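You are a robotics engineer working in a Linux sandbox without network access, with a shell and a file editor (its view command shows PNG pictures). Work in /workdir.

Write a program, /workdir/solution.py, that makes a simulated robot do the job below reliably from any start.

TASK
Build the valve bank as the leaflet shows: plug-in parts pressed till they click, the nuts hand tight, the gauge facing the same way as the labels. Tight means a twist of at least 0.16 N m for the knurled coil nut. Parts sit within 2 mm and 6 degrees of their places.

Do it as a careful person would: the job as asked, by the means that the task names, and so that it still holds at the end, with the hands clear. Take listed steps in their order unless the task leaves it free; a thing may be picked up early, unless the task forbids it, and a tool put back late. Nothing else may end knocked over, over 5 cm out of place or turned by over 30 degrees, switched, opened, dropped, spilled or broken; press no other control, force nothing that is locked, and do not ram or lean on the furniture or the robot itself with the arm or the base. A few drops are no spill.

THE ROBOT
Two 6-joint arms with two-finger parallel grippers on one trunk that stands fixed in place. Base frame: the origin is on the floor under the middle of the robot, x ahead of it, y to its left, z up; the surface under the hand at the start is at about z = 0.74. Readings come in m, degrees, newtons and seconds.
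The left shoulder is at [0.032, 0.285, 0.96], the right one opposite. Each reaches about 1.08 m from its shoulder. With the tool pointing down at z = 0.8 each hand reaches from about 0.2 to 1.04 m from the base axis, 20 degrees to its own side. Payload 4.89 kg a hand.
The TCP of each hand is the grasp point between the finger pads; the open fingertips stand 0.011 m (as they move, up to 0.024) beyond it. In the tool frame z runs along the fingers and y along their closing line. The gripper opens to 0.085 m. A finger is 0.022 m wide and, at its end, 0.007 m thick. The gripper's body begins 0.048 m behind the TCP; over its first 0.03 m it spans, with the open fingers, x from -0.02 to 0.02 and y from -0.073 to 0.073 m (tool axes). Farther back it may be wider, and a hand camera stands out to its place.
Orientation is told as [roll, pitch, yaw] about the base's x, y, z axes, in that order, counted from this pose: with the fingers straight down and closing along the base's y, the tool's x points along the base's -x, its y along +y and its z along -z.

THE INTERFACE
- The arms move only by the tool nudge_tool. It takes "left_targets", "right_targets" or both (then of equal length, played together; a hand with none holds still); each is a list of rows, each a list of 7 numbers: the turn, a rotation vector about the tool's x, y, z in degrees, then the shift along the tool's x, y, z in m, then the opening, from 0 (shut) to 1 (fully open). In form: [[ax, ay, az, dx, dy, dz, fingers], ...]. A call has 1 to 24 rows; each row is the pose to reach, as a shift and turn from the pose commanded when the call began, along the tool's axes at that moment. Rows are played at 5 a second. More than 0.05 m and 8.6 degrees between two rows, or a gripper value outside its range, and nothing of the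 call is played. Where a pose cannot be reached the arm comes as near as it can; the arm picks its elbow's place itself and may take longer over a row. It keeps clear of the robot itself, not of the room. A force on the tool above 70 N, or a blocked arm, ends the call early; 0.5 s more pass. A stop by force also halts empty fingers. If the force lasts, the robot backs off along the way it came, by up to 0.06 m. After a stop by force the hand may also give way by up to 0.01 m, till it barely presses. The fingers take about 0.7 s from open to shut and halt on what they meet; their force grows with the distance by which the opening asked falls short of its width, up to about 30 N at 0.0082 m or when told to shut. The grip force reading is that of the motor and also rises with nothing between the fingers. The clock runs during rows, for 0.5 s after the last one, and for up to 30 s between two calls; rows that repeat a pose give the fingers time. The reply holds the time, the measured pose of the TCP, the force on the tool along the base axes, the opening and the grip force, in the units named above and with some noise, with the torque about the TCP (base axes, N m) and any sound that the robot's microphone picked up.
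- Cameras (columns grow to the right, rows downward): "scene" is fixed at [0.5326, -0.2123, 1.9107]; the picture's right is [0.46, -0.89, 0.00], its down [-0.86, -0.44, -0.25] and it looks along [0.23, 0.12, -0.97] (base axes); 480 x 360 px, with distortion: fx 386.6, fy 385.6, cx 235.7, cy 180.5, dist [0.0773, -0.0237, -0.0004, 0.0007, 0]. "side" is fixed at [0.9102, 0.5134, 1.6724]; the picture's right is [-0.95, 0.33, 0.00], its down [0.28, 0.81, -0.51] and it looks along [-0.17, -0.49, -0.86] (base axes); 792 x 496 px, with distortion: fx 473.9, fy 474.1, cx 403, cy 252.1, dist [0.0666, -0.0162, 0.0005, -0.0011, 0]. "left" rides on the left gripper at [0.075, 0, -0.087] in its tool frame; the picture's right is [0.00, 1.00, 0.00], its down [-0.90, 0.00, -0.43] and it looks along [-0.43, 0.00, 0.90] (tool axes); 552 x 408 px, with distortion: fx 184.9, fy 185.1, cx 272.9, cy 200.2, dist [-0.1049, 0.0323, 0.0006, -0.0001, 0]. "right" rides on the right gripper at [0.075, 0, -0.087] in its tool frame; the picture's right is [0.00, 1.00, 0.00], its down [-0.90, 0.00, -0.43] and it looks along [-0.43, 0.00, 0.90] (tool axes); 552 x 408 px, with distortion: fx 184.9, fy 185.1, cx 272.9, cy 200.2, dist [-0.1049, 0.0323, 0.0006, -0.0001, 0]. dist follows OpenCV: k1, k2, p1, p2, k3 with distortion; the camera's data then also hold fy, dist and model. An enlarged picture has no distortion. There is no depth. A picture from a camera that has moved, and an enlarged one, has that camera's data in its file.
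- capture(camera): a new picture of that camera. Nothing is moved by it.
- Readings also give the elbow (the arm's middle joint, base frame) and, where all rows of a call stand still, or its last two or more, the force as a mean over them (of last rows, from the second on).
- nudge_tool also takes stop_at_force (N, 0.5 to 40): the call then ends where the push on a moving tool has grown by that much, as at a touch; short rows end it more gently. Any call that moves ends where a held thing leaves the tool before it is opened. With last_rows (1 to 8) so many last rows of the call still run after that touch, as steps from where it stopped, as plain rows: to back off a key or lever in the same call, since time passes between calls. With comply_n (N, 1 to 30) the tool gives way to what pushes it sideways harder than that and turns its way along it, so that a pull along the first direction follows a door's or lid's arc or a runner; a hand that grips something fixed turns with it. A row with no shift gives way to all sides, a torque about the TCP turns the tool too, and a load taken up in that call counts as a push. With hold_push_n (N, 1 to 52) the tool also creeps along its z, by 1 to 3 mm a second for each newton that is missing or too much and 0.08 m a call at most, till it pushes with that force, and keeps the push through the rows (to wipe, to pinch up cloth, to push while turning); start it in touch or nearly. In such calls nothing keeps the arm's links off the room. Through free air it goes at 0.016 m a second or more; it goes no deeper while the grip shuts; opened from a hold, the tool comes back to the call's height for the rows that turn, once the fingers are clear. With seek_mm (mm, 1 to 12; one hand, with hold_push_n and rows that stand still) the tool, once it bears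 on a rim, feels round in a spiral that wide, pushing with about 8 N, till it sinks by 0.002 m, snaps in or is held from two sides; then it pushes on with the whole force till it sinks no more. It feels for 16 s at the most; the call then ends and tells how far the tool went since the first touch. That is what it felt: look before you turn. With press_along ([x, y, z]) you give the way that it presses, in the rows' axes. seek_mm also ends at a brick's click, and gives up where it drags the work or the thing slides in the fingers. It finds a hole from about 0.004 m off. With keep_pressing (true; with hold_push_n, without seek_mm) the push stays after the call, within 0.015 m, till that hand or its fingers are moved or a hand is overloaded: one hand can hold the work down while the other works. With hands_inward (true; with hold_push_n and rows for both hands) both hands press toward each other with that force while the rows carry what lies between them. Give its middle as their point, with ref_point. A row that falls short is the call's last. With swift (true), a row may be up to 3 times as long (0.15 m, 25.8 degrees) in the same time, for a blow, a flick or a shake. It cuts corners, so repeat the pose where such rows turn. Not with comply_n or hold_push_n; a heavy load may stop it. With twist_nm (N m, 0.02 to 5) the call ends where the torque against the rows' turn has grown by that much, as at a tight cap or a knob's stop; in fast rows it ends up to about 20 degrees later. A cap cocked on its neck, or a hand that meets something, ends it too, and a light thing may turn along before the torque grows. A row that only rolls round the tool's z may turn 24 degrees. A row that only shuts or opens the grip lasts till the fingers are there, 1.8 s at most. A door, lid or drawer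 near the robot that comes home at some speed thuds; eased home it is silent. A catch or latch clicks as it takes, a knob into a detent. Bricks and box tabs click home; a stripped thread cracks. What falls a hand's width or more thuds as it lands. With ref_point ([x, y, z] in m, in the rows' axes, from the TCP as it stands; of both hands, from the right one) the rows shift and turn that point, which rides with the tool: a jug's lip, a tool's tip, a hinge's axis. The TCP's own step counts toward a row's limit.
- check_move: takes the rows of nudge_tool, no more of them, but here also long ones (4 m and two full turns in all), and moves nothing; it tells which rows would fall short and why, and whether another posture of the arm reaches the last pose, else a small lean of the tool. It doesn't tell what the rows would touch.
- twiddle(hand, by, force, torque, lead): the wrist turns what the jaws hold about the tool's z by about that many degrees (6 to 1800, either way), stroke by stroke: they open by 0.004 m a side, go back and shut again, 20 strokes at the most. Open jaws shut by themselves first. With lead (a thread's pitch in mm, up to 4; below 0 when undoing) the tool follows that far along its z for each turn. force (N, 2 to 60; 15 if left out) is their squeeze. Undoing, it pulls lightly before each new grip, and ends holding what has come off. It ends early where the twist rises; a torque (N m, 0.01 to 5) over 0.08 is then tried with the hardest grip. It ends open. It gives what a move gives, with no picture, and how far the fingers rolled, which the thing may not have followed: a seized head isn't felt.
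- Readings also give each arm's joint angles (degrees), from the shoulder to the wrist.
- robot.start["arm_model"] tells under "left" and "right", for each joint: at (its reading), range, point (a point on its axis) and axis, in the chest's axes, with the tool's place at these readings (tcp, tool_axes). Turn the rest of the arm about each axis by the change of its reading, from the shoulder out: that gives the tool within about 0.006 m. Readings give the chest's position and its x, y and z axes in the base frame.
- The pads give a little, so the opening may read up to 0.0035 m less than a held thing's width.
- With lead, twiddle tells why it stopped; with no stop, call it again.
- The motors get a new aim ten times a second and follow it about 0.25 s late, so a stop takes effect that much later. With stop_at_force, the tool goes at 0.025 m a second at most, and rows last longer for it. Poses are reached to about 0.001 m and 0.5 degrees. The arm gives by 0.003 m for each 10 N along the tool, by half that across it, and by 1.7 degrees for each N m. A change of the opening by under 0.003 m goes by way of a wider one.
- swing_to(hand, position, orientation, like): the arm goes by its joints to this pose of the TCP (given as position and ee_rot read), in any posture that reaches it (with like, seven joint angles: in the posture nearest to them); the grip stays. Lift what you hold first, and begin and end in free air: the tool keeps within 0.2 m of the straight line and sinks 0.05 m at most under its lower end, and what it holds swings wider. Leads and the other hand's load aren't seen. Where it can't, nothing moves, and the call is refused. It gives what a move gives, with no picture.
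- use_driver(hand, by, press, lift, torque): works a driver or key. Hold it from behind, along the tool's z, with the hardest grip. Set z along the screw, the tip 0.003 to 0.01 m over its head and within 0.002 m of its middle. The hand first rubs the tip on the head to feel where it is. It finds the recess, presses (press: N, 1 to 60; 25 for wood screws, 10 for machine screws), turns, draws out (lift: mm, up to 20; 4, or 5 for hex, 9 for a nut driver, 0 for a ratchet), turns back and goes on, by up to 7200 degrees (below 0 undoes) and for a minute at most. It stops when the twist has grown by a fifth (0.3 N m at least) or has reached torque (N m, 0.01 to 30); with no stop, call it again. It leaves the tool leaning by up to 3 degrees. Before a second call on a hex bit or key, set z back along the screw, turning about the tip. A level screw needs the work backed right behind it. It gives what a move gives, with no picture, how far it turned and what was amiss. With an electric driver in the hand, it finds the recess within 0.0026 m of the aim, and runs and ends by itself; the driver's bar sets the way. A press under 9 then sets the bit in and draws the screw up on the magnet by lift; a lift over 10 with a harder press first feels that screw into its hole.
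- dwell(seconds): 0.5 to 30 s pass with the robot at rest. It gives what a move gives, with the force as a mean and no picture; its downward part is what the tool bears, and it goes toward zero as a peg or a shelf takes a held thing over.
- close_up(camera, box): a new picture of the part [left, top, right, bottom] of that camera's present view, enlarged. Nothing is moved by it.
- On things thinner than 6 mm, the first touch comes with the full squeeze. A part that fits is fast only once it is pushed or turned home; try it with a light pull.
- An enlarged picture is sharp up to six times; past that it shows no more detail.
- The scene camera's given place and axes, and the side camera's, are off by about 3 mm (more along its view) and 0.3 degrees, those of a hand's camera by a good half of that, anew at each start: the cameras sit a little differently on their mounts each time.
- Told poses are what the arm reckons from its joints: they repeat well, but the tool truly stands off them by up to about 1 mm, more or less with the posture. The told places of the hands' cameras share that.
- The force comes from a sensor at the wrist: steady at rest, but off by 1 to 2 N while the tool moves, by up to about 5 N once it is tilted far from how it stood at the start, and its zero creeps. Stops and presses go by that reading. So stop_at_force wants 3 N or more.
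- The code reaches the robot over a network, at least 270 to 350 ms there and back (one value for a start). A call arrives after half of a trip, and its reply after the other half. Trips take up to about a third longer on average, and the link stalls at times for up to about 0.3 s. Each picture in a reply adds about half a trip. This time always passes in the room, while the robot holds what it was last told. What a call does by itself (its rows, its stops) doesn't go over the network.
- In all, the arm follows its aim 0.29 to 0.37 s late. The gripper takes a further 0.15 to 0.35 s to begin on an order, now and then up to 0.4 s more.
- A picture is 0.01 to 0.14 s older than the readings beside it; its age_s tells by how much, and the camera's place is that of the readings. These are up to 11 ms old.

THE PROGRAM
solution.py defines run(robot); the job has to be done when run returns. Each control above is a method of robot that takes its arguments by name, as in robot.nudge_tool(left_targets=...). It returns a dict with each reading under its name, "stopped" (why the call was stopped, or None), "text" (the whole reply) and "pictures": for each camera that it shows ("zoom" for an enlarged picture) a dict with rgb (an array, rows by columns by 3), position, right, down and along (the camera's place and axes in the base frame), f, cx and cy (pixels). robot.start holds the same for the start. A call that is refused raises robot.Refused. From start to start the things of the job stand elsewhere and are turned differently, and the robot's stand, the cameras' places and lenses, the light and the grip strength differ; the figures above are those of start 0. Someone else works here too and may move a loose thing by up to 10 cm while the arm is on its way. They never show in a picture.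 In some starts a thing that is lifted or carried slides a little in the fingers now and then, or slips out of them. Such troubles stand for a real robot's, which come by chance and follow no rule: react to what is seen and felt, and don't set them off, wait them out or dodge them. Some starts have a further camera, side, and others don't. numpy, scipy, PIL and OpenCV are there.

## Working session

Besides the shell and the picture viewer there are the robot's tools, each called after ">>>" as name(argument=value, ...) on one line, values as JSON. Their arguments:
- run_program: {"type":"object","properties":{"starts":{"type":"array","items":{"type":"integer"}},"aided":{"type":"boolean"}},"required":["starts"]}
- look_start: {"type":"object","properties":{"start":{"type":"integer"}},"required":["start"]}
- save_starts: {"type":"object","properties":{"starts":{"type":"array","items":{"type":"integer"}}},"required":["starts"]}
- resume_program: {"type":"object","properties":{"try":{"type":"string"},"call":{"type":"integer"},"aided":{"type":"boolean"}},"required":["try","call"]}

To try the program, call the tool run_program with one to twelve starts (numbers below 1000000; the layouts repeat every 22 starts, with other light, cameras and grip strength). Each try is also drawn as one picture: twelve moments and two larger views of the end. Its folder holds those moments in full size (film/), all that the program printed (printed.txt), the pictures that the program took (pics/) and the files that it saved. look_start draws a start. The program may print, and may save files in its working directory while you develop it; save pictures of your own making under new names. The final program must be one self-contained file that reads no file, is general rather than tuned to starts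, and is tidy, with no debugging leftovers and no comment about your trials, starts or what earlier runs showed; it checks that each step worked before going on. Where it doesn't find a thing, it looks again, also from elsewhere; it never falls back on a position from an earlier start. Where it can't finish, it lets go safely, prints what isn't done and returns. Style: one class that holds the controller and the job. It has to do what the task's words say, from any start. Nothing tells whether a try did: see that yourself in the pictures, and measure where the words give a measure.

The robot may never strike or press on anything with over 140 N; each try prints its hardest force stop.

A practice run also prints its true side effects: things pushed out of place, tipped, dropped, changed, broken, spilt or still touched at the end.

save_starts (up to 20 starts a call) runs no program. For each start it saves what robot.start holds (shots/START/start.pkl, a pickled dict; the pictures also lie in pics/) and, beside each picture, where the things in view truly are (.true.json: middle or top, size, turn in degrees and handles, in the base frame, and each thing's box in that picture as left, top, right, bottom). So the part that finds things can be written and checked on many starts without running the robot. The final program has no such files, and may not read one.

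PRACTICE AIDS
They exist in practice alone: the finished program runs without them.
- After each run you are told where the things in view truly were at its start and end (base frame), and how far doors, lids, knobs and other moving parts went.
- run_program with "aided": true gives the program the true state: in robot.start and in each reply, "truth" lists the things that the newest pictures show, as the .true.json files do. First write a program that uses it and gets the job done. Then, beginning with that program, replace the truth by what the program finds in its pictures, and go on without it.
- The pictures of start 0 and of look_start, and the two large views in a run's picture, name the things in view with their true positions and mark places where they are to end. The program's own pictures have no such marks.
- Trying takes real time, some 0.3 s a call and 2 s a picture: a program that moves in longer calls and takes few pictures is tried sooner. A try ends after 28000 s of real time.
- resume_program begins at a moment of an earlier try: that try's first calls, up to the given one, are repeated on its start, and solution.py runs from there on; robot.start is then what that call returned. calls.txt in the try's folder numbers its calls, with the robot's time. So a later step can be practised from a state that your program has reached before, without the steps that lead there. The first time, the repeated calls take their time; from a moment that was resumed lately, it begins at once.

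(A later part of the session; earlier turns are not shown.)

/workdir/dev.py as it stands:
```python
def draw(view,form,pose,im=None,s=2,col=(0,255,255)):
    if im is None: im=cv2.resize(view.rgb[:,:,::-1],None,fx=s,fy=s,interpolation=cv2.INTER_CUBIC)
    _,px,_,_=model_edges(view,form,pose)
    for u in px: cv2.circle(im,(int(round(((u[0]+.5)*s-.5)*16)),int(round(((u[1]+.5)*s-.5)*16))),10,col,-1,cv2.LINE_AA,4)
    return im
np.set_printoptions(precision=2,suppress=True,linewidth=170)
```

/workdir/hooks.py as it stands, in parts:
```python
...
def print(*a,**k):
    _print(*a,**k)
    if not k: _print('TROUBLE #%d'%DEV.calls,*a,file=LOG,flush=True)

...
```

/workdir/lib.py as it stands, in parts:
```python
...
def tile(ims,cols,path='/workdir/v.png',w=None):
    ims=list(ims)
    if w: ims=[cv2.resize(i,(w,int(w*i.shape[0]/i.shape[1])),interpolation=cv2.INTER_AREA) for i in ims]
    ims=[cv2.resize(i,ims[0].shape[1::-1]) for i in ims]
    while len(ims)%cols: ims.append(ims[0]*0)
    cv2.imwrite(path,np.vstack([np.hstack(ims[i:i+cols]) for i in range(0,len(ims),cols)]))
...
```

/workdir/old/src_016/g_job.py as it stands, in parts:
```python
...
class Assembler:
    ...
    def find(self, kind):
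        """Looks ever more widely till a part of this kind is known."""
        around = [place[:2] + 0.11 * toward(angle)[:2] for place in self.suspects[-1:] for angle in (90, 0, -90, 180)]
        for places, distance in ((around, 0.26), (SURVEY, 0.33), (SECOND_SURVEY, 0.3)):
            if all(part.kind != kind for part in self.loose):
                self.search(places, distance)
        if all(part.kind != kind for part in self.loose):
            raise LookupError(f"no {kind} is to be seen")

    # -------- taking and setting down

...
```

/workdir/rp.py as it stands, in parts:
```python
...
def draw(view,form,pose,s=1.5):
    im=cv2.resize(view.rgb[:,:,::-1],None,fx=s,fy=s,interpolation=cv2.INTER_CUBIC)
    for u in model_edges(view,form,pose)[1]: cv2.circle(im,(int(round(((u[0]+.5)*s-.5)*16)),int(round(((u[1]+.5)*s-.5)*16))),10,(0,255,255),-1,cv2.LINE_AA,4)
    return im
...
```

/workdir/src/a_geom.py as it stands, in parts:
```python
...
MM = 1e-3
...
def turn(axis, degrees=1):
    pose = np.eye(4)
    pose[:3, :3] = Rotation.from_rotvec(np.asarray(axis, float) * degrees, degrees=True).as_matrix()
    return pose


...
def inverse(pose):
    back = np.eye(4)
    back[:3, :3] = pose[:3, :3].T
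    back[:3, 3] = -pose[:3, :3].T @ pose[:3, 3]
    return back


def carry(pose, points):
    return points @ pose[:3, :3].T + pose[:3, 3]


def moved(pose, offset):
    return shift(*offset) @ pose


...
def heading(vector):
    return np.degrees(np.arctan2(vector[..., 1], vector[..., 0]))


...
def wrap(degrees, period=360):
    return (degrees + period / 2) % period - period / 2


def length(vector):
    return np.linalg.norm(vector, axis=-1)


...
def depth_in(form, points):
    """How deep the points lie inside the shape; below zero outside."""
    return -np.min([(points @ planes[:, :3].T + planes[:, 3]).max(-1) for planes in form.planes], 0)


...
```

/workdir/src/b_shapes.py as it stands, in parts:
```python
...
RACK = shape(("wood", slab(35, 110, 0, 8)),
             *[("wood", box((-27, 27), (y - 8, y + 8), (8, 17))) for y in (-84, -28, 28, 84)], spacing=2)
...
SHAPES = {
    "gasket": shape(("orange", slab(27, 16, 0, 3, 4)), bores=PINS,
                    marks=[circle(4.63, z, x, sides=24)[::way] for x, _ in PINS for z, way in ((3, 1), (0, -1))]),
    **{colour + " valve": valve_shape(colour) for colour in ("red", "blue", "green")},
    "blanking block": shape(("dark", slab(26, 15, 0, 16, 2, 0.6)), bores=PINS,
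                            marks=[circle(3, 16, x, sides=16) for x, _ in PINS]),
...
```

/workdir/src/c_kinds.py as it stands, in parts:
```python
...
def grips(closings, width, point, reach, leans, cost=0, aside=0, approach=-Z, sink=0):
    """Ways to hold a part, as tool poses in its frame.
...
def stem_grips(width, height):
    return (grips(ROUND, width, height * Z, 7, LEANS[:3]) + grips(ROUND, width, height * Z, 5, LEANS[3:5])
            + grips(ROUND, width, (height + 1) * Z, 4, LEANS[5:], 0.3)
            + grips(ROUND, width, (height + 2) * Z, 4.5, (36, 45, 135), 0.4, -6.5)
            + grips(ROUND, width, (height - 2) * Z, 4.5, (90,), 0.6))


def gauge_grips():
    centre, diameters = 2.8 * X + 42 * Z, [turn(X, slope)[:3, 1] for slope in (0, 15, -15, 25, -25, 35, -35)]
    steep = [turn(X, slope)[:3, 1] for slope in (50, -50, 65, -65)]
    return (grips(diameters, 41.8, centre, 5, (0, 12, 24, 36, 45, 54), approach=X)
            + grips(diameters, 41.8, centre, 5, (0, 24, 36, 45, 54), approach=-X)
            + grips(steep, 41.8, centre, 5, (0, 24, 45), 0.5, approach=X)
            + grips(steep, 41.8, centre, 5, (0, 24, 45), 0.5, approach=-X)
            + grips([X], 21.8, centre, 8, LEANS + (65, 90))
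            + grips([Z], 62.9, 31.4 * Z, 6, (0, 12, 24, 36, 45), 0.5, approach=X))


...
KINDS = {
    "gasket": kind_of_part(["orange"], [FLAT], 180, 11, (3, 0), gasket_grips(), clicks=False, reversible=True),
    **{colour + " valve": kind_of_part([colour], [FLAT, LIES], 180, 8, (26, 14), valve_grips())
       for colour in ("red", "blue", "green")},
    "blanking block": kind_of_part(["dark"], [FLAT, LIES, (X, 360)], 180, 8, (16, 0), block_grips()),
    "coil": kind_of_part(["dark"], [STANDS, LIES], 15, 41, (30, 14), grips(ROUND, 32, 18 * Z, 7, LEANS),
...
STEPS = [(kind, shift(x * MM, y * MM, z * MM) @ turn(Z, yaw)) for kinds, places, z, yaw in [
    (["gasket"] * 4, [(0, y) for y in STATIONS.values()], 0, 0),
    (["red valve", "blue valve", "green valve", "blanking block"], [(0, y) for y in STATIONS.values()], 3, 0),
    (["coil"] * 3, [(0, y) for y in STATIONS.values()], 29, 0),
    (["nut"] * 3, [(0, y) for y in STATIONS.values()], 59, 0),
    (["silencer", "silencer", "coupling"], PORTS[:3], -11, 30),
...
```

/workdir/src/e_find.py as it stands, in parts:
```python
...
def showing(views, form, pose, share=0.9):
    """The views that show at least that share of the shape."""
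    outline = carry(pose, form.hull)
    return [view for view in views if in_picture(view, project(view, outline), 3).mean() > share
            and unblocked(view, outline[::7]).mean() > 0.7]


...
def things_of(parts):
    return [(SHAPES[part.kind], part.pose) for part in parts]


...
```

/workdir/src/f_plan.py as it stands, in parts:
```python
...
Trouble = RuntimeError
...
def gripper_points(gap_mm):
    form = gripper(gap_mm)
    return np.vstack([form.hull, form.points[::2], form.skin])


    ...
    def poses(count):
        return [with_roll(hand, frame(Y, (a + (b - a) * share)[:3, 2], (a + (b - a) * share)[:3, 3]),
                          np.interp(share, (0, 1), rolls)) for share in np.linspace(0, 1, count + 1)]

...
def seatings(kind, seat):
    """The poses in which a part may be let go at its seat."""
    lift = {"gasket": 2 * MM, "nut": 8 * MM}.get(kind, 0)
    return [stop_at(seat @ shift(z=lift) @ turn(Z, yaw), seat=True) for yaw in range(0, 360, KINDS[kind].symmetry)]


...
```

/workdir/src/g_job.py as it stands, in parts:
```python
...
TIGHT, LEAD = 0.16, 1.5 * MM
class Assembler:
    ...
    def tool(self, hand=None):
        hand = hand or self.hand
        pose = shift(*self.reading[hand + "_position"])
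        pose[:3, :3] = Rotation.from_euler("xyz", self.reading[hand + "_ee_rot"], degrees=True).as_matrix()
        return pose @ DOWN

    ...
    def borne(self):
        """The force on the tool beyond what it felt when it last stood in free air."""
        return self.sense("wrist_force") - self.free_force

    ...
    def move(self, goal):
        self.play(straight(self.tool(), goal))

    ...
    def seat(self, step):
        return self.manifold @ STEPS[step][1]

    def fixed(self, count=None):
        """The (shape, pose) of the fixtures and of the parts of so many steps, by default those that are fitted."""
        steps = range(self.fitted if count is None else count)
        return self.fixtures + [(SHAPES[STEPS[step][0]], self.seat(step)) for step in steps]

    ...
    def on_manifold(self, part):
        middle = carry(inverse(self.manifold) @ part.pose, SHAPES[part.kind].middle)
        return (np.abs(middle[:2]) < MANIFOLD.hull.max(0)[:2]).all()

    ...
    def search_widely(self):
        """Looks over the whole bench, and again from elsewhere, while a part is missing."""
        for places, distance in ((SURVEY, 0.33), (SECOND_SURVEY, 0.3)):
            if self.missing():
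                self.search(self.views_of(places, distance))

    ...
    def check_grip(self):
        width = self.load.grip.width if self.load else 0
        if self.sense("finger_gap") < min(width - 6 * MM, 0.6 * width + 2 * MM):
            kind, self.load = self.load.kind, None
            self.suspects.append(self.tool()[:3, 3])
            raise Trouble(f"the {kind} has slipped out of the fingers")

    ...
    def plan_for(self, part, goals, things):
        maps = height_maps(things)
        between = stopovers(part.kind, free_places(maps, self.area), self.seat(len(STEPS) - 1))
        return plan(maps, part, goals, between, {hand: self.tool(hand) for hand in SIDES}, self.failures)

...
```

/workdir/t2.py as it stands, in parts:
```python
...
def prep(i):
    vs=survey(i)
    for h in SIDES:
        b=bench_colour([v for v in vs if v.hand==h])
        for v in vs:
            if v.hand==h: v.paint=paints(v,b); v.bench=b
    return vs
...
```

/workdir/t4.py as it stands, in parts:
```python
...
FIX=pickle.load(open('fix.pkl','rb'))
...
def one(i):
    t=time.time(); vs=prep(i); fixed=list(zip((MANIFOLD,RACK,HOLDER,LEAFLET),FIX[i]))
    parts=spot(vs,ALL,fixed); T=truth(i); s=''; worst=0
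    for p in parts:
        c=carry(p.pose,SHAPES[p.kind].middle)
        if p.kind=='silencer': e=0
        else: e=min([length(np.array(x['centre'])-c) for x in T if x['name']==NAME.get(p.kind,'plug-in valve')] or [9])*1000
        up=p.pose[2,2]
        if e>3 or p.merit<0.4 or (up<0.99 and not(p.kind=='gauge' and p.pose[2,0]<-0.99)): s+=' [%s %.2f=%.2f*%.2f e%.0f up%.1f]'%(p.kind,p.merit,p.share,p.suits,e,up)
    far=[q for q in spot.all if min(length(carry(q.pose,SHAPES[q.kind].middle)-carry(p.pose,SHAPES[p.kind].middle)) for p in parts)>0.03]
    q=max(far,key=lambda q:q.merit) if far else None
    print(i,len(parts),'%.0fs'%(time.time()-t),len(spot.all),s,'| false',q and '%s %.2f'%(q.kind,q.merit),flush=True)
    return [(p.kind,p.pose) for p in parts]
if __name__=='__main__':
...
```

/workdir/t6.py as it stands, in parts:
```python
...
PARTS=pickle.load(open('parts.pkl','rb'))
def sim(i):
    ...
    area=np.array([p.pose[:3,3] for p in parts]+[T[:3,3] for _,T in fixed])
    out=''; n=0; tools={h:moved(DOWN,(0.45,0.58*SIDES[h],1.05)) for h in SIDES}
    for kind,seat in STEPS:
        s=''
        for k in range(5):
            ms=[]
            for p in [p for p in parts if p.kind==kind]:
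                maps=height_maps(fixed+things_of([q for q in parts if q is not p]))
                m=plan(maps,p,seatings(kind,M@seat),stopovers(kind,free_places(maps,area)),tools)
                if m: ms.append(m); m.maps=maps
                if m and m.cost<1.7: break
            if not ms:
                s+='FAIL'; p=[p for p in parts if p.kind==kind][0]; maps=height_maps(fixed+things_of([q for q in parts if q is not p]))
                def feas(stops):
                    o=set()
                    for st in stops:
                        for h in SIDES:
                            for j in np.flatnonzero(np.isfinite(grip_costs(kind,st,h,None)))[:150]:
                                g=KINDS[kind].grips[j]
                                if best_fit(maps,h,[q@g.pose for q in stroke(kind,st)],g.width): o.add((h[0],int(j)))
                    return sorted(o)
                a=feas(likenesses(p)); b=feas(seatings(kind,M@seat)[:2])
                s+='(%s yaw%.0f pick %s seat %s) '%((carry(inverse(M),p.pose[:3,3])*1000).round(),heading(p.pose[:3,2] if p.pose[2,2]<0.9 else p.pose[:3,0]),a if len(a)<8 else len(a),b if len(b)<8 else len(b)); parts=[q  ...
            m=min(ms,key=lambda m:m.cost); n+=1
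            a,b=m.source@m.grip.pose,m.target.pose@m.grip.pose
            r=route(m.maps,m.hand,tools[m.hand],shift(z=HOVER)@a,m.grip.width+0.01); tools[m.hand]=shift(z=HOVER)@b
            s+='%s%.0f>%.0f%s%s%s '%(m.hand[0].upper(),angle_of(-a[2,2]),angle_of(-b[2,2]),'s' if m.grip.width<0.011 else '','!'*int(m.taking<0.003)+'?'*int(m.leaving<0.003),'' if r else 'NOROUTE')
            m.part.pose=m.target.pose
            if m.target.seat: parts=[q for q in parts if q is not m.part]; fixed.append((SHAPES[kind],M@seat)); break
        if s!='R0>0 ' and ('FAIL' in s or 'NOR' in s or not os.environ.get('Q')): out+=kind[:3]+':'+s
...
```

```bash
                       for angle, x, z in product((-12, 0, 12), (-4, 0, 4), (-3, 0, 3, 6))]
            shown, share = best_of(map(seen, [shown] + guesses))
        if share < 0.6 * load.share:
            load.homes = []
            raise Trouble(f"the {load.kind} has slipped far in the fingers")
        now, first = (unit(carry(view.tool @ pose, form.hull) - view.eye) for pose in (shown, load.shown))
        if length(now - first).mean() > least:
            load.pose, load.shown = shown @ inverse(load.shown) @ load.pose, shown
        return shown, share

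    def has_room(self, maps, tool):
        return reachable(self.hand, tool, 7) and hand_clear(maps, tool, self.load.grip.width, 1)

    def bring(self, pose, height):
        """Brings the held part to that height above the pose, allowing for any slip on the way."""
        self.travel(moved(pose @ inverse(self.load.pose), height * Z))
        self.follow_slip()
        if not self.has_room(height_maps(self.things()), moved(pose @ inverse(self.load.pose), 2 * MM * Z)):
            raise Trouble(f"the {self.load.kind} has slipped so that the hand has no room")

    def held_fast(self):
        """Whether the held part resists a light pull."""
        for _ in range(4):
            self.move(moved(self.tool(), 1.5 * MM * Z))
            self.check_grip()
            if self.borne()[2] < -3:
                self.move(moved(self.tool(), -2.5 * MM * Z))
                return True
        return False

    def let_go(self, slack):
        self.relieve(4)
        gap, self.load = self.load.grip.width + 2 * slack, None
        self.fingers(gap)
        self.rise()

    def set_down(self, move):
        pose, kind = move.target.pose, self.load.kind
        self.bring(pose, HOVER)
        self.suspects.append(pose[:3, 3])
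        goal = pose @ inverse(self.load.pose)
        self.settle(moved(goal, HOVER * Z), MM)
        if self.lower(moved(goal, 4 * MM * Z), 5 * MM) > 3 * MM:
            raise Trouble(f"something is in the way where the {kind} was to be set down")
        self.lower(moved(goal, -4 * MM * Z), MM, 3)
        drift = (self.tool() - goal)[:3, 3] * [1, 1, 0]
        self.let_go(move.leaving)
        self.loose.append(loose_part(kind, moved(pose, drift), move.target.tumbled))

    def put_back(self):
        """Sets the held part down where it came from, or else on a free place, by touch."""
        load, maps = self.load, height_maps(self.things())
        places = free_places(maps, self.area)
        poses = load.homes + [stop.pose for stop in sorted(stopovers(load.kind, places), key=lambda stop: stop.cost)]
        low = carry(load.taken_at @ load.pose, SHAPES[load.kind].hull)[:, 2].min()
        goals = [pose @ inverse(load.pose) for pose in poses]
        goals += [moved(load.taken_at, place - [*load.taken_at[:2, 3], low]) for place in places]
        for goal in goals:
            if reachable(self.hand, np.array([goal, hover(goal)])).all() and goal[2, 2] < -0.5:
                if tier := best_fit(maps, self.hand, [moved(goal, 3 * MM * Z)], load.grip.width):
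                    self.suspects = [self.suspects[-1], (goal @ load.pose)[:3, 3]]
                    self.travel(moved(goal, HOVER * Z))
                    self.lower(moved(goal, -5 * MM * Z), 2.2 * MM, 3)
                    return self.let_go(tier.slack)
        self.travel(hover(load.taken_at))
        self.lower(load.taken_at, 2 * MM, 3)
        self.let_go(3 * MM)

    # -------- fitting

    def align(self, step):
        """The manifold's pose as it shows from where the hand is now."""
        view = self.look(self.seat(step)[:3, 3] * [1, 1, 0] + Z * (self.manifold[2, 3] + 0.01), 0.075)
        starts = [self.manifold @ shift(x * MM, y * MM) for x, y in ((0, 0), (-1, -1), (-1, 1), (1, -1), (1, 1))]
        manifold, share = best_of(self.locate(view, MANIFOLD, start, (1, 1, 1, 0.1, 0.1, 0.15), (4, 3, 2, 2))
                                  for start in starts)
        return manifold if share > 0.6 else self.manifold

    def feel_down(self, goal, step, home):
        """Lowers the held part, giving way to what guides it sideways, till it is home or gets no farther.

        Returns the height above the goal at which it ended.
        """
        above = before = np.inf
        while above > home and not before - above < MM:
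            before, above = above, self.lower(goal, step, 4)
            goal = moved(goal, ((self.tool() - goal)[:3, 3] + 0.15 * MM * self.borne()) * [1, 1, 0])
        return above

    def enter(self, step, move):
        """Brings the held part into its hole or onto its pins. Returns the tool's height for the seat."""
        kind, place = self.load.kind, inverse(self.manifold) @ move.target.pose
        entry = KINDS[kind].entry - (move.target.pose - self.seat(step))[2, 3]
        home = entry - 1.5 * MM if KINDS[kind].clicks or kind == "nut" else 2.5 * MM
        for attempt in range(3):
            self.bring(self.manifold @ place, entry + 0.016)
            goal = self.align(step) @ place @ inverse(self.load.pose)
            if self.lower(moved(goal, (entry + 3 * MM) * Z), 5 * MM) > 3 * MM:
                raise Trouble(f"something is in the way of the {kind}")
            self.settle(moved(goal, (entry + 3 * MM) * Z))
            self.free_force = self.sense("wrist_force")
            above = self.feel_down(goal, 3 * MM if kind == "coil" else 1.2 * MM, home)
            if above > home and attempt and kind != "gasket":
                self.play([self.tool()] * 3, hold_push_n=8, seek_mm=4, press_along=(-Z @ goal[:3, :3]).tolist())
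                self.check_grip()
                above = (self.tool() - goal)[2, 3]
            if above < home or self.held_fast():
                return goal[2, 3]
            self.move(moved(self.tool(), (entry + 0.016 - (self.tool() - goal)[2, 3]) * Z))
        raise Trouble(f"the {kind} doesn't go in")

    def press(self, lowest):
        """Presses down in small steps till the part clicks, or the force or the tool's height forbids more."""
        for _ in range(16):
            if self.clicks_due and self.borne()[2] < 24 and self.tool()[2, 3] > lowest:
                self.play([moved(self.tool(), -1.5 * MM * Z)] * 3)

    def press_on_top(self, step):
        """Presses a part that stands in its place home with the fingertips."""
        height, gap = KINDS[STEPS[step][0]].top
        maps = height_maps([thing for thing in self.things() if not np.array_equal(thing[1], self.seat(step))])
        choices = grips([X, Y], gap, height * Z, 0, LEANS[:4], aside=9)
        hand, poses, _ = easiest(maps, [[self.seat(step) @ grip.pose] for grip in choices], gap * MM)
        self.use(hand)
        self.travel(moved(poses[0], HOVER * Z), gap * MM)
        goal = self.align(step) @ inverse(self.manifold) @ poses[0]
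        self.settle(moved(goal, HOVER * Z))
        self.lower(moved(goal, -2 * MM * Z), 2 * MM, 4)
        self.press(goal[2, 3] - 5 * MM)
        self.rise()

    def height_in_seat(self, step, pose):
        """How far above this pose the step's part stands, as seen from where the hand is."""
        kind, form = STEPS[step][0], SHAPES[STEPS[step][0]]
        pose = self.align(step) @ inverse(self.manifold) @ pose
        view = self.look_at(form, pose)
        for height in np.arange(0, KINDS[kind].entry + 2 * MM, 3 * MM):
            seen, share = self.locate(view, form, moved(pose, height * Z), (0.6, 0.6, 0.8, 0.5, 0.5, 2), (5, 4, 3, 2, 2))
            if share > 0.58 and length(rotation_between(pose, seen)) < 4:
                return (seen - pose)[2, 3]
        raise Trouble(f"the {kind} isn't in its place")

    def twist_about(self, pose):
        return (self.sense("ft_torque") + np.cross((self.tool() - pose)[:3, 3], self.sense("wrist_force")))[2]

    def screw_down(self, step):
        """Turns the nut down stroke by stroke till it takes more than the twist asked for."""
        seat = self.seat(step)
        hand, poses, slack = widest_stroke(height_maps(self.fixed(step) + things_of(self.loose)), seat)
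        self.use(hand)
        self.travel(moved(poses[0], 0.025 * Z), NUT_WIDTH + 2 * slack)
        correction = self.align(step) @ inverse(self.manifold)
        poses = [moved(correction @ pose, Z * (MM + LEAD * ROW_TURN / 360 * (len(poses) - number)))
                 for number, pose in enumerate(poses)]
        if self.lower(poses[0], 4 * MM) > 2 * MM:
            raise Trouble("the fingers touch something on the way to the nut")
        options, twists = dict(hold_push_n=3, press_along=(-Z @ poses[0][:3, :3]).tolist()), []
        for _ in range(int(3200 / ROW_TURN / (len(poses) - 1)) + 6):
            self.settle(poses[0], 0.8 * MM)
            self.fingers(0)
            if abs(self.sense("finger_gap") - NUT_WIDTH) > 4 * MM:
                raise Trouble("the nut isn't between the fingers")
            stopped = self.play(poses[1:], **options)
            twist = self.twist_about(seat)
            self.fingers(NUT_WIDTH + 2 * slack)
            twists.append(max(twist - self.twist_about(seat), 1.3 * TIGHT * bool(stopped)))
            if min(twists[-2:]) > 1.25 * TIGHT < 1.25 * TIGHT * len(twists) or (
                    len(twists) > 5 and min(twists[-6:]) > 0.65 * TIGHT and max(twists[-6:]) > TIGHT):
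                return self.rise()
            reached = np.argmin([length(rotation_between(self.tool(), pose)) for pose in poses])
            self.play(poses[max(reached - 1, 0)::-1])
            options = dict(twist_nm=1.3 * TIGHT)
        raise Trouble("the nut doesn't get tight")

    def install(self, step, move):
        self.suspects.append(self.seat(step)[:3, 3])
        height = self.enter(step, move)
        if KINDS[self.load.kind].clicks:
            self.press(height - 2 * MM)
        if self.load.kind == "nut":
            self.relieve(2)
            start, axis = self.tool(), (self.tool() @ self.load.pose)[:3, 3]
            self.play([turned(start, -Z * angle, axis) for angle in np.arange(7.5, 91, 7.5)],
                      hold_push_n=3, press_along=(-Z @ start[:3, :3]).tolist())
        self.let_go(move.leaving)
        self.pressed_again = False
        self.secure(step, self.seat(step))

    def secure(self, step, pose, in_sight=True):
        """Finishes a part that stands at its seat and makes sure that it sits there and that all around is latched."""
        kind, self.fitted = STEPS[step][0], step + 1
        try:
            if kind == "nut":
                self.screw_down(step)
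            elif not in_sight:
                self.press_on_top(step)
            for attempt in range(3):
                if self.height_in_seat(step, pose) < 1.4 * MM:
                    break
                if attempt == 2:
                    raise Trouble(f"the {kind} doesn't go home")
                self.press_on_top(step)
            for other in topmost(step)[:3]:
                if self.clicks_due:
                    self.press_on_top(other)
        except (Trouble, self.robot.Refused):
            self.fitted = step
            self.loose.append(loose_part(kind, pose, tumbled=True))
            raise

    # -------- the job

    def plan_for(self, part, goals, things):
        maps = height_maps(things)
        between = stopovers(part.kind, free_places(maps, self.area), self.seat(len(STEPS) - 1))
        return plan(maps, part, goals, between, {hand: self.tool(hand) for hand in SIDES}, self.failures)

    def shift_aside(self, part):
        """Sets a part down where it is in no one's way and the finished bank isn't in its way."""
        places = free_places(height_maps(self.fixed(len(STEPS)) + things_of(self.loose)), self.area)
        goals = stopovers(part.kind, places)
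        move = self.plan_for(part, goals, self.things(but=part)) if goals else None
        if move and self.take(move):
            self.set_down(move)
        return move is not None

    def hemmed_in(self, kind):
        """A part for later that lies on the manifold, or that the bank would keep the hand from by its step."""
        for part in self.loose:
            if part.kind != kind and not part.accessible and length((part.pose - self.manifold)[:2, 3]) < 0.3:
                step = max(number for number, (other, _) in enumerate(STEPS) if other == part.kind)
                later = [other for other in self.loose if other.kind in dict(STEPS[step + 1:])]
                if self.on_manifold(part) or not self.plan_for(part, seatings(part.kind, self.seat(step)),
                                                               self.fixed(step) + things_of(later)):
                    return part
                part.accessible = True
        return None

    def advance(self, step):
        """Makes one move toward the step."""
        kind = STEPS[step][0]
        parts = [part for part in self.loose if part.kind == kind]
        if not parts:
            raise Trouble(f"no {kind} is to be seen")
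        for part in parts:
            pose = stands_at(part, self.seat(step))
            if pose is not None and (kind == "nut" or not self.pressed_again):
                self.loose = [other for other in self.loose if other is not part]
                self.pressed_again, self.suspects = True, [pose[:3, 3]]
                return self.secure(step, pose, in_sight=False)
        if hemmed := self.hemmed_in(kind):
            if self.shift_aside(hemmed):
                return
            hemmed.accessible = True
        parts = [part for part in parts if self.on_manifold(part)] or parts
        moves = [self.plan_for(part, seatings(kind, self.seat(step)), self.things(but=part)) for part in parts]
        move = min(filter(None, moves), key=lambda move: move.cost, default=None)
        if move is None:
            self.make_room(parts[0])
        elif self.take(move):
            finish = partial(self.install, step) if move.target.seat else self.set_down
            finish(move)

    def make_room(self, part):
        """Moves the nearest neighbour of a part that the fingers can't get round."""
        def distance(other):
            return length(carry(other.pose, SHAPES[other.kind].middle) - carry(part.pose, SHAPES[part.kind].middle))

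        self.suspects = [part.pose[:3, 3]]
        if not any(self.shift_aside(other) for other in sorted(self.loose, key=distance) if 0 < distance(other) < 0.15):
            raise Trouble(f"the hands can't get at the {part.kind}")

    def withdraw(self):
        """Frees the hand: what it holds is put back unless it is fast, and it leaves upward."""
        if self.load and self.held_fast():
            self.let_go(4 * MM)
        elif self.load:
            self.move(moved(self.tool(), 0.015 * Z))
            self.put_back()
        elif self.tool()[2, 3] < TABLE + 0.16:
            self.fingers(self.sense("finger_gap") + 6 * MM * (self.sense("gripper_force") > 5))
            self.rise()

    def complete(self, step):
        """Works at a step till it is done, taking stock after each mishap."""
        kind, shaken = STEPS[step][0], False
        self.clicks_due, self.pressed_again, self.failures = int(KINDS[kind].clicks), False, []
        for _ in range(30):
            try:
                if shaken:
                    self.withdraw()
                    self.take_stock()
                    shaken = False
                self.advance(step)
            except (Trouble, self.robot.Refused) as trouble:
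                print(f"Step {step + 1}, {kind}: {trouble}")
                self.failures.append((self.hand, self.tool()))
                shaken = True
            if self.fitted > step or len(self.failures) > 10:
                break
        if self.fitted <= step:
            raise LookupError(f"the {kind} can't be fitted")

    def run(self):
        try:
            self.survey()
            for step in range(len(STEPS)):
                self.complete(step)
        except (LookupError, Trouble, self.robot.Refused) as trouble:
            print(f"Stopped: {trouble}")
        for finish in (self.withdraw, lambda: self.travel(PARKED[self.hand])):
            with suppress(Trouble, self.robot.Refused):
                finish()
        undone = [kind for kind, _ in STEPS[self.fitted:]]
        print("Not done: " + ", ".join(undone) if undone else "The valve bank is built.")


def run(robot):
    Assembler(robot).run()
E
python3 - <<'E'
def sub(p,a,b):
    s=open(p).read(); assert s.count(a)==1,(p,a,s.count(a)); open(p,'w').write(s.replace(a,b))
sub('/workdir/src/a_geom.py','from functools import lru_cache','from functools import lru_cache, partial')
s=open('/workdir/src/c_kinds.py').read()
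s+='''

def topmost(step):
    """The steps up to this one on whose parts nothing is built yet, the nearest to it first."""
    tops = {tuple(seat[:2, 3]): number for number, (_, seat) in enumerate(STEPS[:step + 1])}
    return sorted(tops.values(), key=lambda number: length((STEPS[number][1] - STEPS[step][1])[:2, 3]))
'''
open('/workdir/src/c_kinds.py','w').write(s)
E
./mk.sh && wc -l solution.py
```

```text
1763 solution.py
```

```bash
cd /workdir && export OMP_NUM_THREADS=1 OPENBLAS_NUM_THREADS=1 && python3 - <<'E'
def sub(p,a,b):
    s=open(p).read(); assert s.count(a)==1,(p,a,s.count(a)); open(p,'w').write(s.replace(a,b))
G='src/g_job.py'
sub(G,'''        options, twists = dict(hold_push_n=3, press_along=(-Z @ poses[0][:3, :3]).tolist()), []
''','''        options, twists = dict(hold_push_n=3, press_along=(-Z @ poses[0][:3, :3]).tolist()), [0]
''')
sub(G,'''            if min(twists[-2:]) > 1.25 * TIGHT < 1.25 * TIGHT * len(twists) or (
                    len(twists) > 5 and min(twists[-6:]) > 0.65 * TIGHT and max(twists[-6:]) > TIGHT):
''','''            if min(twists[-2:]) > 1.25 * TIGHT or min(twists[-6:]) > 0.65 * TIGHT and max(twists[-6:]) > TIGHT:
''')
sub(G,'''        for _ in range(4):
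            self.move(moved(self.tool(), 1.5 * MM * Z))
            self.check_grip()
            if self.borne()[2] < -3:
''','''        before = min(self.borne()[2], 0)
        for _ in range(4):
            self.move(moved(self.tool(), 1.5 * MM * Z))
            self.check_grip()
            if self.borne()[2] < before - 3:
''')
sub(G,'''        """A part for later that lies on the manifold, or that the bank would keep the hand from by its step."""
        for part in self.loose:
            if part.kind != kind and not part.accessible and length((part.pose - self.manifold)[:2, 3]) < 0.3:
                step = max(number for number, (other, _) in enumerate(STEPS) if other == part.kind)
                later = [other for other in self.loose if other.kind in dict(STEPS[step + 1:])]
                if self.on_manifold(part) or not self.plan_for(part, seatings(part.kind, self.seat(step)),
                                                               self.fixed(step) + things_of(later)):
                    return part
                part.accessible = True
''','''        """A part of another kind that lies on the manifold, or one that the bank would fence in by its step."""
        for part in self.loose:
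            if not part.accessible and length((part.pose - self.manifold)[:2, 3]) < 0.3:
                step = max(number for number, (other, _) in enumerate(STEPS) if other == part.kind)
                things = self.fixed(step) + things_of(other for other in self.loose if other.kind in dict(STEPS[step + 1:]))
                if (part.kind != kind if self.on_manifold(part)
                        else not self.plan_for(part, seatings(part.kind, self.seat(step)), things)):
                    return part
                part.accessible = True
''')
sub(G,'''        parts = [part for part in self.loose if part.kind == kind]
        if not parts:
            raise Trouble(f"no {kind} is to be seen")
''','''        if all(part.kind != kind for part in self.loose):
            self.search_widely()
        parts = [part for part in self.loose if part.kind == kind]
        if not parts:
            raise LookupError(f"no {kind} is to be seen")
''')
sub('src/c_kinds.py','''    """The steps up to this one on whose parts nothing is built yet, the nearest to it first."""
    tops = {tuple(seat[:2, 3]): number for number, (_, seat) in enumerate(STEPS[:step + 1])}''','''    """The steps up to this one whose parts lie on top and can pass a push on to a latch, the nearest to it first."""
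    tops = {tuple(seat[:2, 3]): number for number, (kind, seat) in enumerate(STEPS[:step + 1]) if kind != "gasket"}''')
s=open('t4.py').read()
s=s.replace("s+=' [%s %.2f=%.2f*%.2f e%.0f up%.1f]'%(p.kind,p.merit,p.share,p.suits,e,up)","s+=' [%s %.2f%s e%.0f up%.1f]'%(p.kind,p.merit,'T'*p.tumbled,e,up)").replace('if e>3 or','if p.tumbled or e>3 or')
i=s.index('    far=['); j=s.index('    return [(p.kind')
s=s[:i]+"    print(i,len(parts),'%.0fs'%(time.time()-t),s,flush=True)\n"+s[j:]
open('t4.py','w').write(s)
E
cp parts.pkl old/parts_016.pkl; time python3 t4.py
```

```text
0 18 19s 
1 18 24s 
2 18 25s 
4 18 27s 
3 18 63s  [gauge 0.85 e1 up0.4]
5 18 29s 
6 18 28s 
7 18 25s 
8 18 26s 
9 18 33s 
10 18 29s 
12 18 20s 
11 18 36s 
13 18 24s 
14 18 26s 
16 18 19s 
15 18 27s 
18 18 24s 
17 18 33s 
19 18 28s 
20 18 26s 
21 18 26s  [silencer 0.95 e0 up0.0]
real	5m21.672s
user	10m14.691s
sys	0m0.941s
```

```bash
cd /workdir && export OMP_NUM_THREADS=1 OPENBLAS_NUM_THREADS=1 && sed -i 's/grip_costs(kind,st,h,None)/grip_costs(kind,st,h,None,())/; s/a=feas(likenesses(p))/a=feas([stop_at(q) for q in likenesses(p)])/; s/stopovers(kind,free_places(maps,area)),tools/stopovers(kind,free_places(maps,area),M@STEPS[17][1]),tools/' t6.py && time Q=1 timeout 570 python3 t6.py
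```

```text
gasket 360 -0.5; red valve 438 -0.5; blanking block 228 -0.5; coil 360 -0.4; nut 360 -0.4; silencer 552 0.9; coupling 552 1.1; gauge 416 4.4; 
real	1m27.915s
user	2m46.364s
sys	0m1.068s
```

```bash
cd /workdir && export OMP_NUM_THREADS=1 OPENBLAS_NUM_THREADS=1 && cat > s4.py <<'E'
from lib import *
for k in ('silencer','coupling','gauge'):
    for j,g in enumerate(KINDS[k].grips):
        d=depth_in(SHAPES[k],carry(g.pose,gripper_points(round(g.width*1000)+1))).max()*1000
        if d>0.3 and (k=='gauge' or j%23==0 or j>520 and j%4==0): print(k,j,'%.1f'%d,'close',g.pose[:3,1],'appr',g.pose[:3,2])
E
python3 s4.py | cut -c1-100 | head -40; timeout 500 python3 t6.py 0 3 4 6 21 11 | tail -6
```

```text
silencer 414 0.9 close [-0.5  -0.87  0.  ] appr [-0.61  0.35  0.71]
silencer 524 0.6 close [0.26 0.97 0.  ] appr [ 0.97 -0.26 -0.  ]
silencer 532 0.6 close [-0.26  0.97  0.  ] appr [ 0.97  0.26 -0.  ]
silencer 540 0.6 close [-0.71  0.71  0.  ] appr [ 0.71  0.71 -0.  ]
silencer 548 0.6 close [-0.97  0.26  0.  ] appr [ 0.26  0.97 -0.  ]
coupling 276 0.3 close [0.26 0.97 0.  ] appr [ 0.78 -0.21 -0.59]
coupling 414 1.1 close [-0.5  -0.87  0.  ] appr [-0.61  0.35  0.71]
coupling 524 0.8 close [0.26 0.97 0.  ] appr [ 0.97 -0.26 -0.  ]
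coupling 532 0.8 close [-0.26  0.97  0.  ] appr [ 0.97  0.26 -0.  ]
coupling 540 0.8 close [-0.71  0.71  0.  ] appr [ 0.71  0.71 -0.  ]
coupling 548 0.8 close [-0.97  0.26  0.  ] appr [ 0.26  0.97 -0.  ]
gauge 110 0.6 close [0.   0.82 0.57] appr [ 0.59 -0.46  0.66]
gauge 111 0.3 close [0.   0.82 0.57] appr [ 0.71 -0.41  0.58]
gauge 130 0.3 close [ 0.   -0.82 -0.57] appr [ 0.71 -0.41  0.58]
gauge 131 0.6 close [ 0.   -0.82 -0.57] appr [ 0.59 -0.46  0.66]
gauge 132 0.6 close [ 0.    0.82 -0.57] appr [0.59 0.46 0.66]
gauge 133 0.3 close [ 0.    0.82 -0.57] appr [0.71 0.41 0.58]
gauge 152 0.3 close [ 0.   -0.82  0.57] appr [0.71 0.41 0.58]
gauge 153 0.6 close [ 0.   -0.82  0.57] appr [0.59 0.46 0.66]
gauge 280 3.7 close [0.   0.64 0.77] appr [ 0.71 -0.54  0.45]
gauge 281 2.7 close [0.   0.64 0.77] appr [ 0.91 -0.31  0.26]
gauge 282 0.7 close [0.   0.64 0.77] appr [1. 0. 0.]
gauge 283 1.4 close [0.   0.64 0.77] appr [ 0.91  0.31 -0.26]
gauge 284 0.8 close [0.   0.64 0.77] appr [ 0.71  0.54 -0.45]
gauge 285 0.8 close [ 0.   -0.64 -0.77] appr [ 0.71  0.54 -0.45]
gauge 286 1.4 close [ 0.   -0.64 -0.77] appr [ 0.91  0.31 -0.26]
gauge 287 0.7 close [ 0.   -0.64 -0.77] appr [1. 0. 0.]
gauge 288 2.7 close [ 0.   -0.64 -0.77] appr [ 0.91 -0.31  0.26]
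gauge 289 4.1 close [ 0.   -0.64 -0.77] appr [ 0.71 -0.54  0.45]
gauge 290 3.7 close [ 0.    0.64 -0.77] appr [0.71 0.54 0.45]
gauge 291 2.7 close [ 0.    0.64 -0.77] appr [0.91 0.31 0.26]
gauge 292 0.7 close [ 0.    0.64 -0.77] appr [1. 0. 0.]
gauge 293 1.4 close [ 0.    0.64 -0.77] appr [ 0.91 -0.31 -0.26]
gauge 294 0.8 close [ 0.    0.64 -0.77] appr [ 0.71 -0.54 -0.45]
gauge 295 0.8 close [ 0.   -0.64  0.77] appr [ 0.71 -0.54 -0.45]
gauge 296 1.4 close [ 0.   -0.64  0.77] appr [ 0.91 -0.31 -0.26]
gauge 297 0.7 close [ 0.   -0.64  0.77] appr [1. 0. 0.]
gauge 298 2.7 close [ 0.   -0.64  0.77] appr [0.91 0.31 0.26]
gauge 299 4.1 close [ 0.   -0.64  0.77] appr [0.71 0.54 0.45]
gauge 300 3.9 close [0.   0.42 0.91] appr [ 0.71 -0.64  0.3 ]
3 [ 901. -120.] 21 9s gas:R6>6 gas:R6>6 red:R28>28s blu:R28>28 gre:L36>36 coi:R12>12 coi:R20>20 coi:L0>0 R6>6 nut:R12>12 nut:R12>12 nut:L12>12 R6>6 sil:R36>36 cou:R12>12 gau:R45>20 L39>39 
0 [ 851. -170.] 18 9s gas:R0>0! gas:R0>0! gas:R0>0! gas:R0>0! red:L36>36 blu:R12>12 gre:R28>28 bla:R20>20 coi:L12>12 coi:L20>20 coi:R28>28 sil:R12>12 gau:R36>58 
4 [ 850. -171.] 19 5s blu:R12>12 gre:L36>36 coi:L12>12 coi:R20>20 coi:R20>20 nut:R20>20 nut:R12>12 sil:R6>6 gau:R0>0 L36>58 
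21 [ 850. -170.] 19 6s red:L20>20s blu:R12>12 gre:R20>20s bla:R12>12 coi:L12>12 coi:L28>28 nut:R20>20 sil:R45>45 gau:R12>12 L36>58 
6 [ 900. -121.] 21 12s gas:R12>12 red:R12>12 blu:L28>28 gre:R20>20s bla:R28>28 coi:R12>12 coi:R6>6 coi:L0>0 R6>6 nut:R20>20 nut:R20>20 nut:L0>0 R6>6 cou:R28>28 gau:R45>45 L36>58 
11 [ 901. -120.] 20 11s gas:R6>6! gas:R0>0! red:L20>20 blu:R12>12 gre:R36>36 coi:L20>20 coi:R6>6 coi:R6>6 nut:L28>28 nut:L0>0 R12>12 nut:L12>12 R6>6 cou:R12>12 gau:R36>58 
```

```bash
cd /workdir && export OMP_NUM_THREADS=1 OPENBLAS_NUM_THREADS=1 && python3 - <<'E'
def sub(p,a,b):
    s=open(p).read(); assert s.count(a)==1,(p,a,s.count(a)); open(p,'w').write(s.replace(a,b))
K='src/c_kinds.py'
sub(K,'''    steep = [turn(X, slope)[:3, 1] for slope in (50, -50, 65, -65)]
''','')
sub(K,'''            + grips(steep, 41.8, centre, 5, (0, 24, 45), 0.5, approach=X)
            + grips(steep, 41.8, centre, 5, (0, 24, 45), 0.5, approach=-X)
''','')
sub(K,'(height - 2) * Z, 4.5, (90,), 0.6)','(height + 3.5) * Z, 4.5, (90,), 0.6)')
E
cat > s5.py <<'E'
from t6 import *
for i in range(22):
    R=FIX[i][1]
    print(i,' '.join('(%.1f %.1f %.0f)'%(L[0,3]*1000,wrap(L[1,3]*1000-28,56),wrap(heading(L[:3,0]),180)) for k,p in PARTS[i] if k=='gasket' for L in [inverse(R)@p]))
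vs=prep(0); R=FIX[0][1]
ims=[]
for v in showing(vs,RACK,R,0.5):
    im=draw(v,RACK,R)
    for k,p in PARTS[0]:
        if k=='gasket': draw(v,SHAPES[k],p,im,col=(255,0,0))
    ims.append(im)
tile(ims[:2],2,w=900)
E
python3 s5.py
```

```text
0 (-0.1 5.6 0) (0.1 5.4 0) (-0.0 5.6 0) (-0.1 5.6 0)
1 (0.0 0.2 0) (0.1 0.3 0) (-0.1 0.2 -0) (-0.0 0.1 -0)
2 (-0.1 0.4 0) (-0.1 0.1 0) (-0.0 0.2 -0) (-0.0 0.1 0)
3 (0.1 4.2 -0) (-0.1 3.2 -0) (-0.0 3.6 -0) (0.3 4.2 -0)
4 (-0.2 0.5 0) (-0.1 0.6 0) (0.1 0.4 0) (-0.1 0.2 0)
5 (-0.2 0.1 -0) (0.1 0.2 0) (-0.1 0.5 0) (-0.1 0.3 0)
6 (-0.2 -7.3 -0) (-0.2 -7.1 -0) (-0.1 -7.2 -0) (-0.1 -7.2 -0)
7 (0.2 -7.7 -0) (0.0 -7.5 -0) (0.1 -7.8 -0) (0.3 -7.7 1)
8 (-0.0 0.4 0) (0.1 0.5 0) (0.1 0.2 -0) (0.0 0.1 -0)
9 (0.3 0.9 0) (0.3 1.0 0) (0.0 0.1 0) (-0.0 -0.0 0)
10 (0.2 -0.0 0) (0.1 -0.1 0) (0.0 -0.1 -0) (0.2 -0.0 0)
11 (-0.0 -6.8 -0) (-0.0 -6.9 -0) (-0.2 -6.9 0) (0.0 -6.9 -0)
12 (-0.2 -7.2 0) (-0.1 -7.0 0) (0.0 -7.2 0) (0.0 -7.2 0)
13 (0.0 0.1 0) (0.1 0.1 -0) (-0.2 0.0 -0) (-0.0 0.0 -0)
14 (0.1 7.4 -0) (0.2 7.2 -0) (0.0 7.4 -0) (0.0 7.4 -0)
15 (0.2 -0.1 0) (0.1 -0.4 0) (-0.1 -0.4 0) (-0.1 -0.4 0)
16 (0.4 -1.9 -0) (0.5 -2.2 -0) (0.2 -2.1 -0) (0.1 -1.8 -0)
17 (0.1 -3.0 0) (0.1 -3.1 -0) (0.1 -3.0 -0) (0.2 -3.1 -0)
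18 (-0.1 6.4 -0) (-0.2 6.6 -0) (0.0 6.4 -0) (0.1 6.5 -0)
19 (0.2 -6.9 -0) (0.0 -6.6 -0) (-0.2 -6.8 0) (0.0 -6.7 -0)
20 (0.3 0.1 -0) (0.1 1.0 -0) (0.1 0.6 -0) (-0.0 0.5 -0)
21 (-0.0 0.4 0) (0.2 0.4 0) (0.2 0.2 0) (0.0 0.2 0)
```

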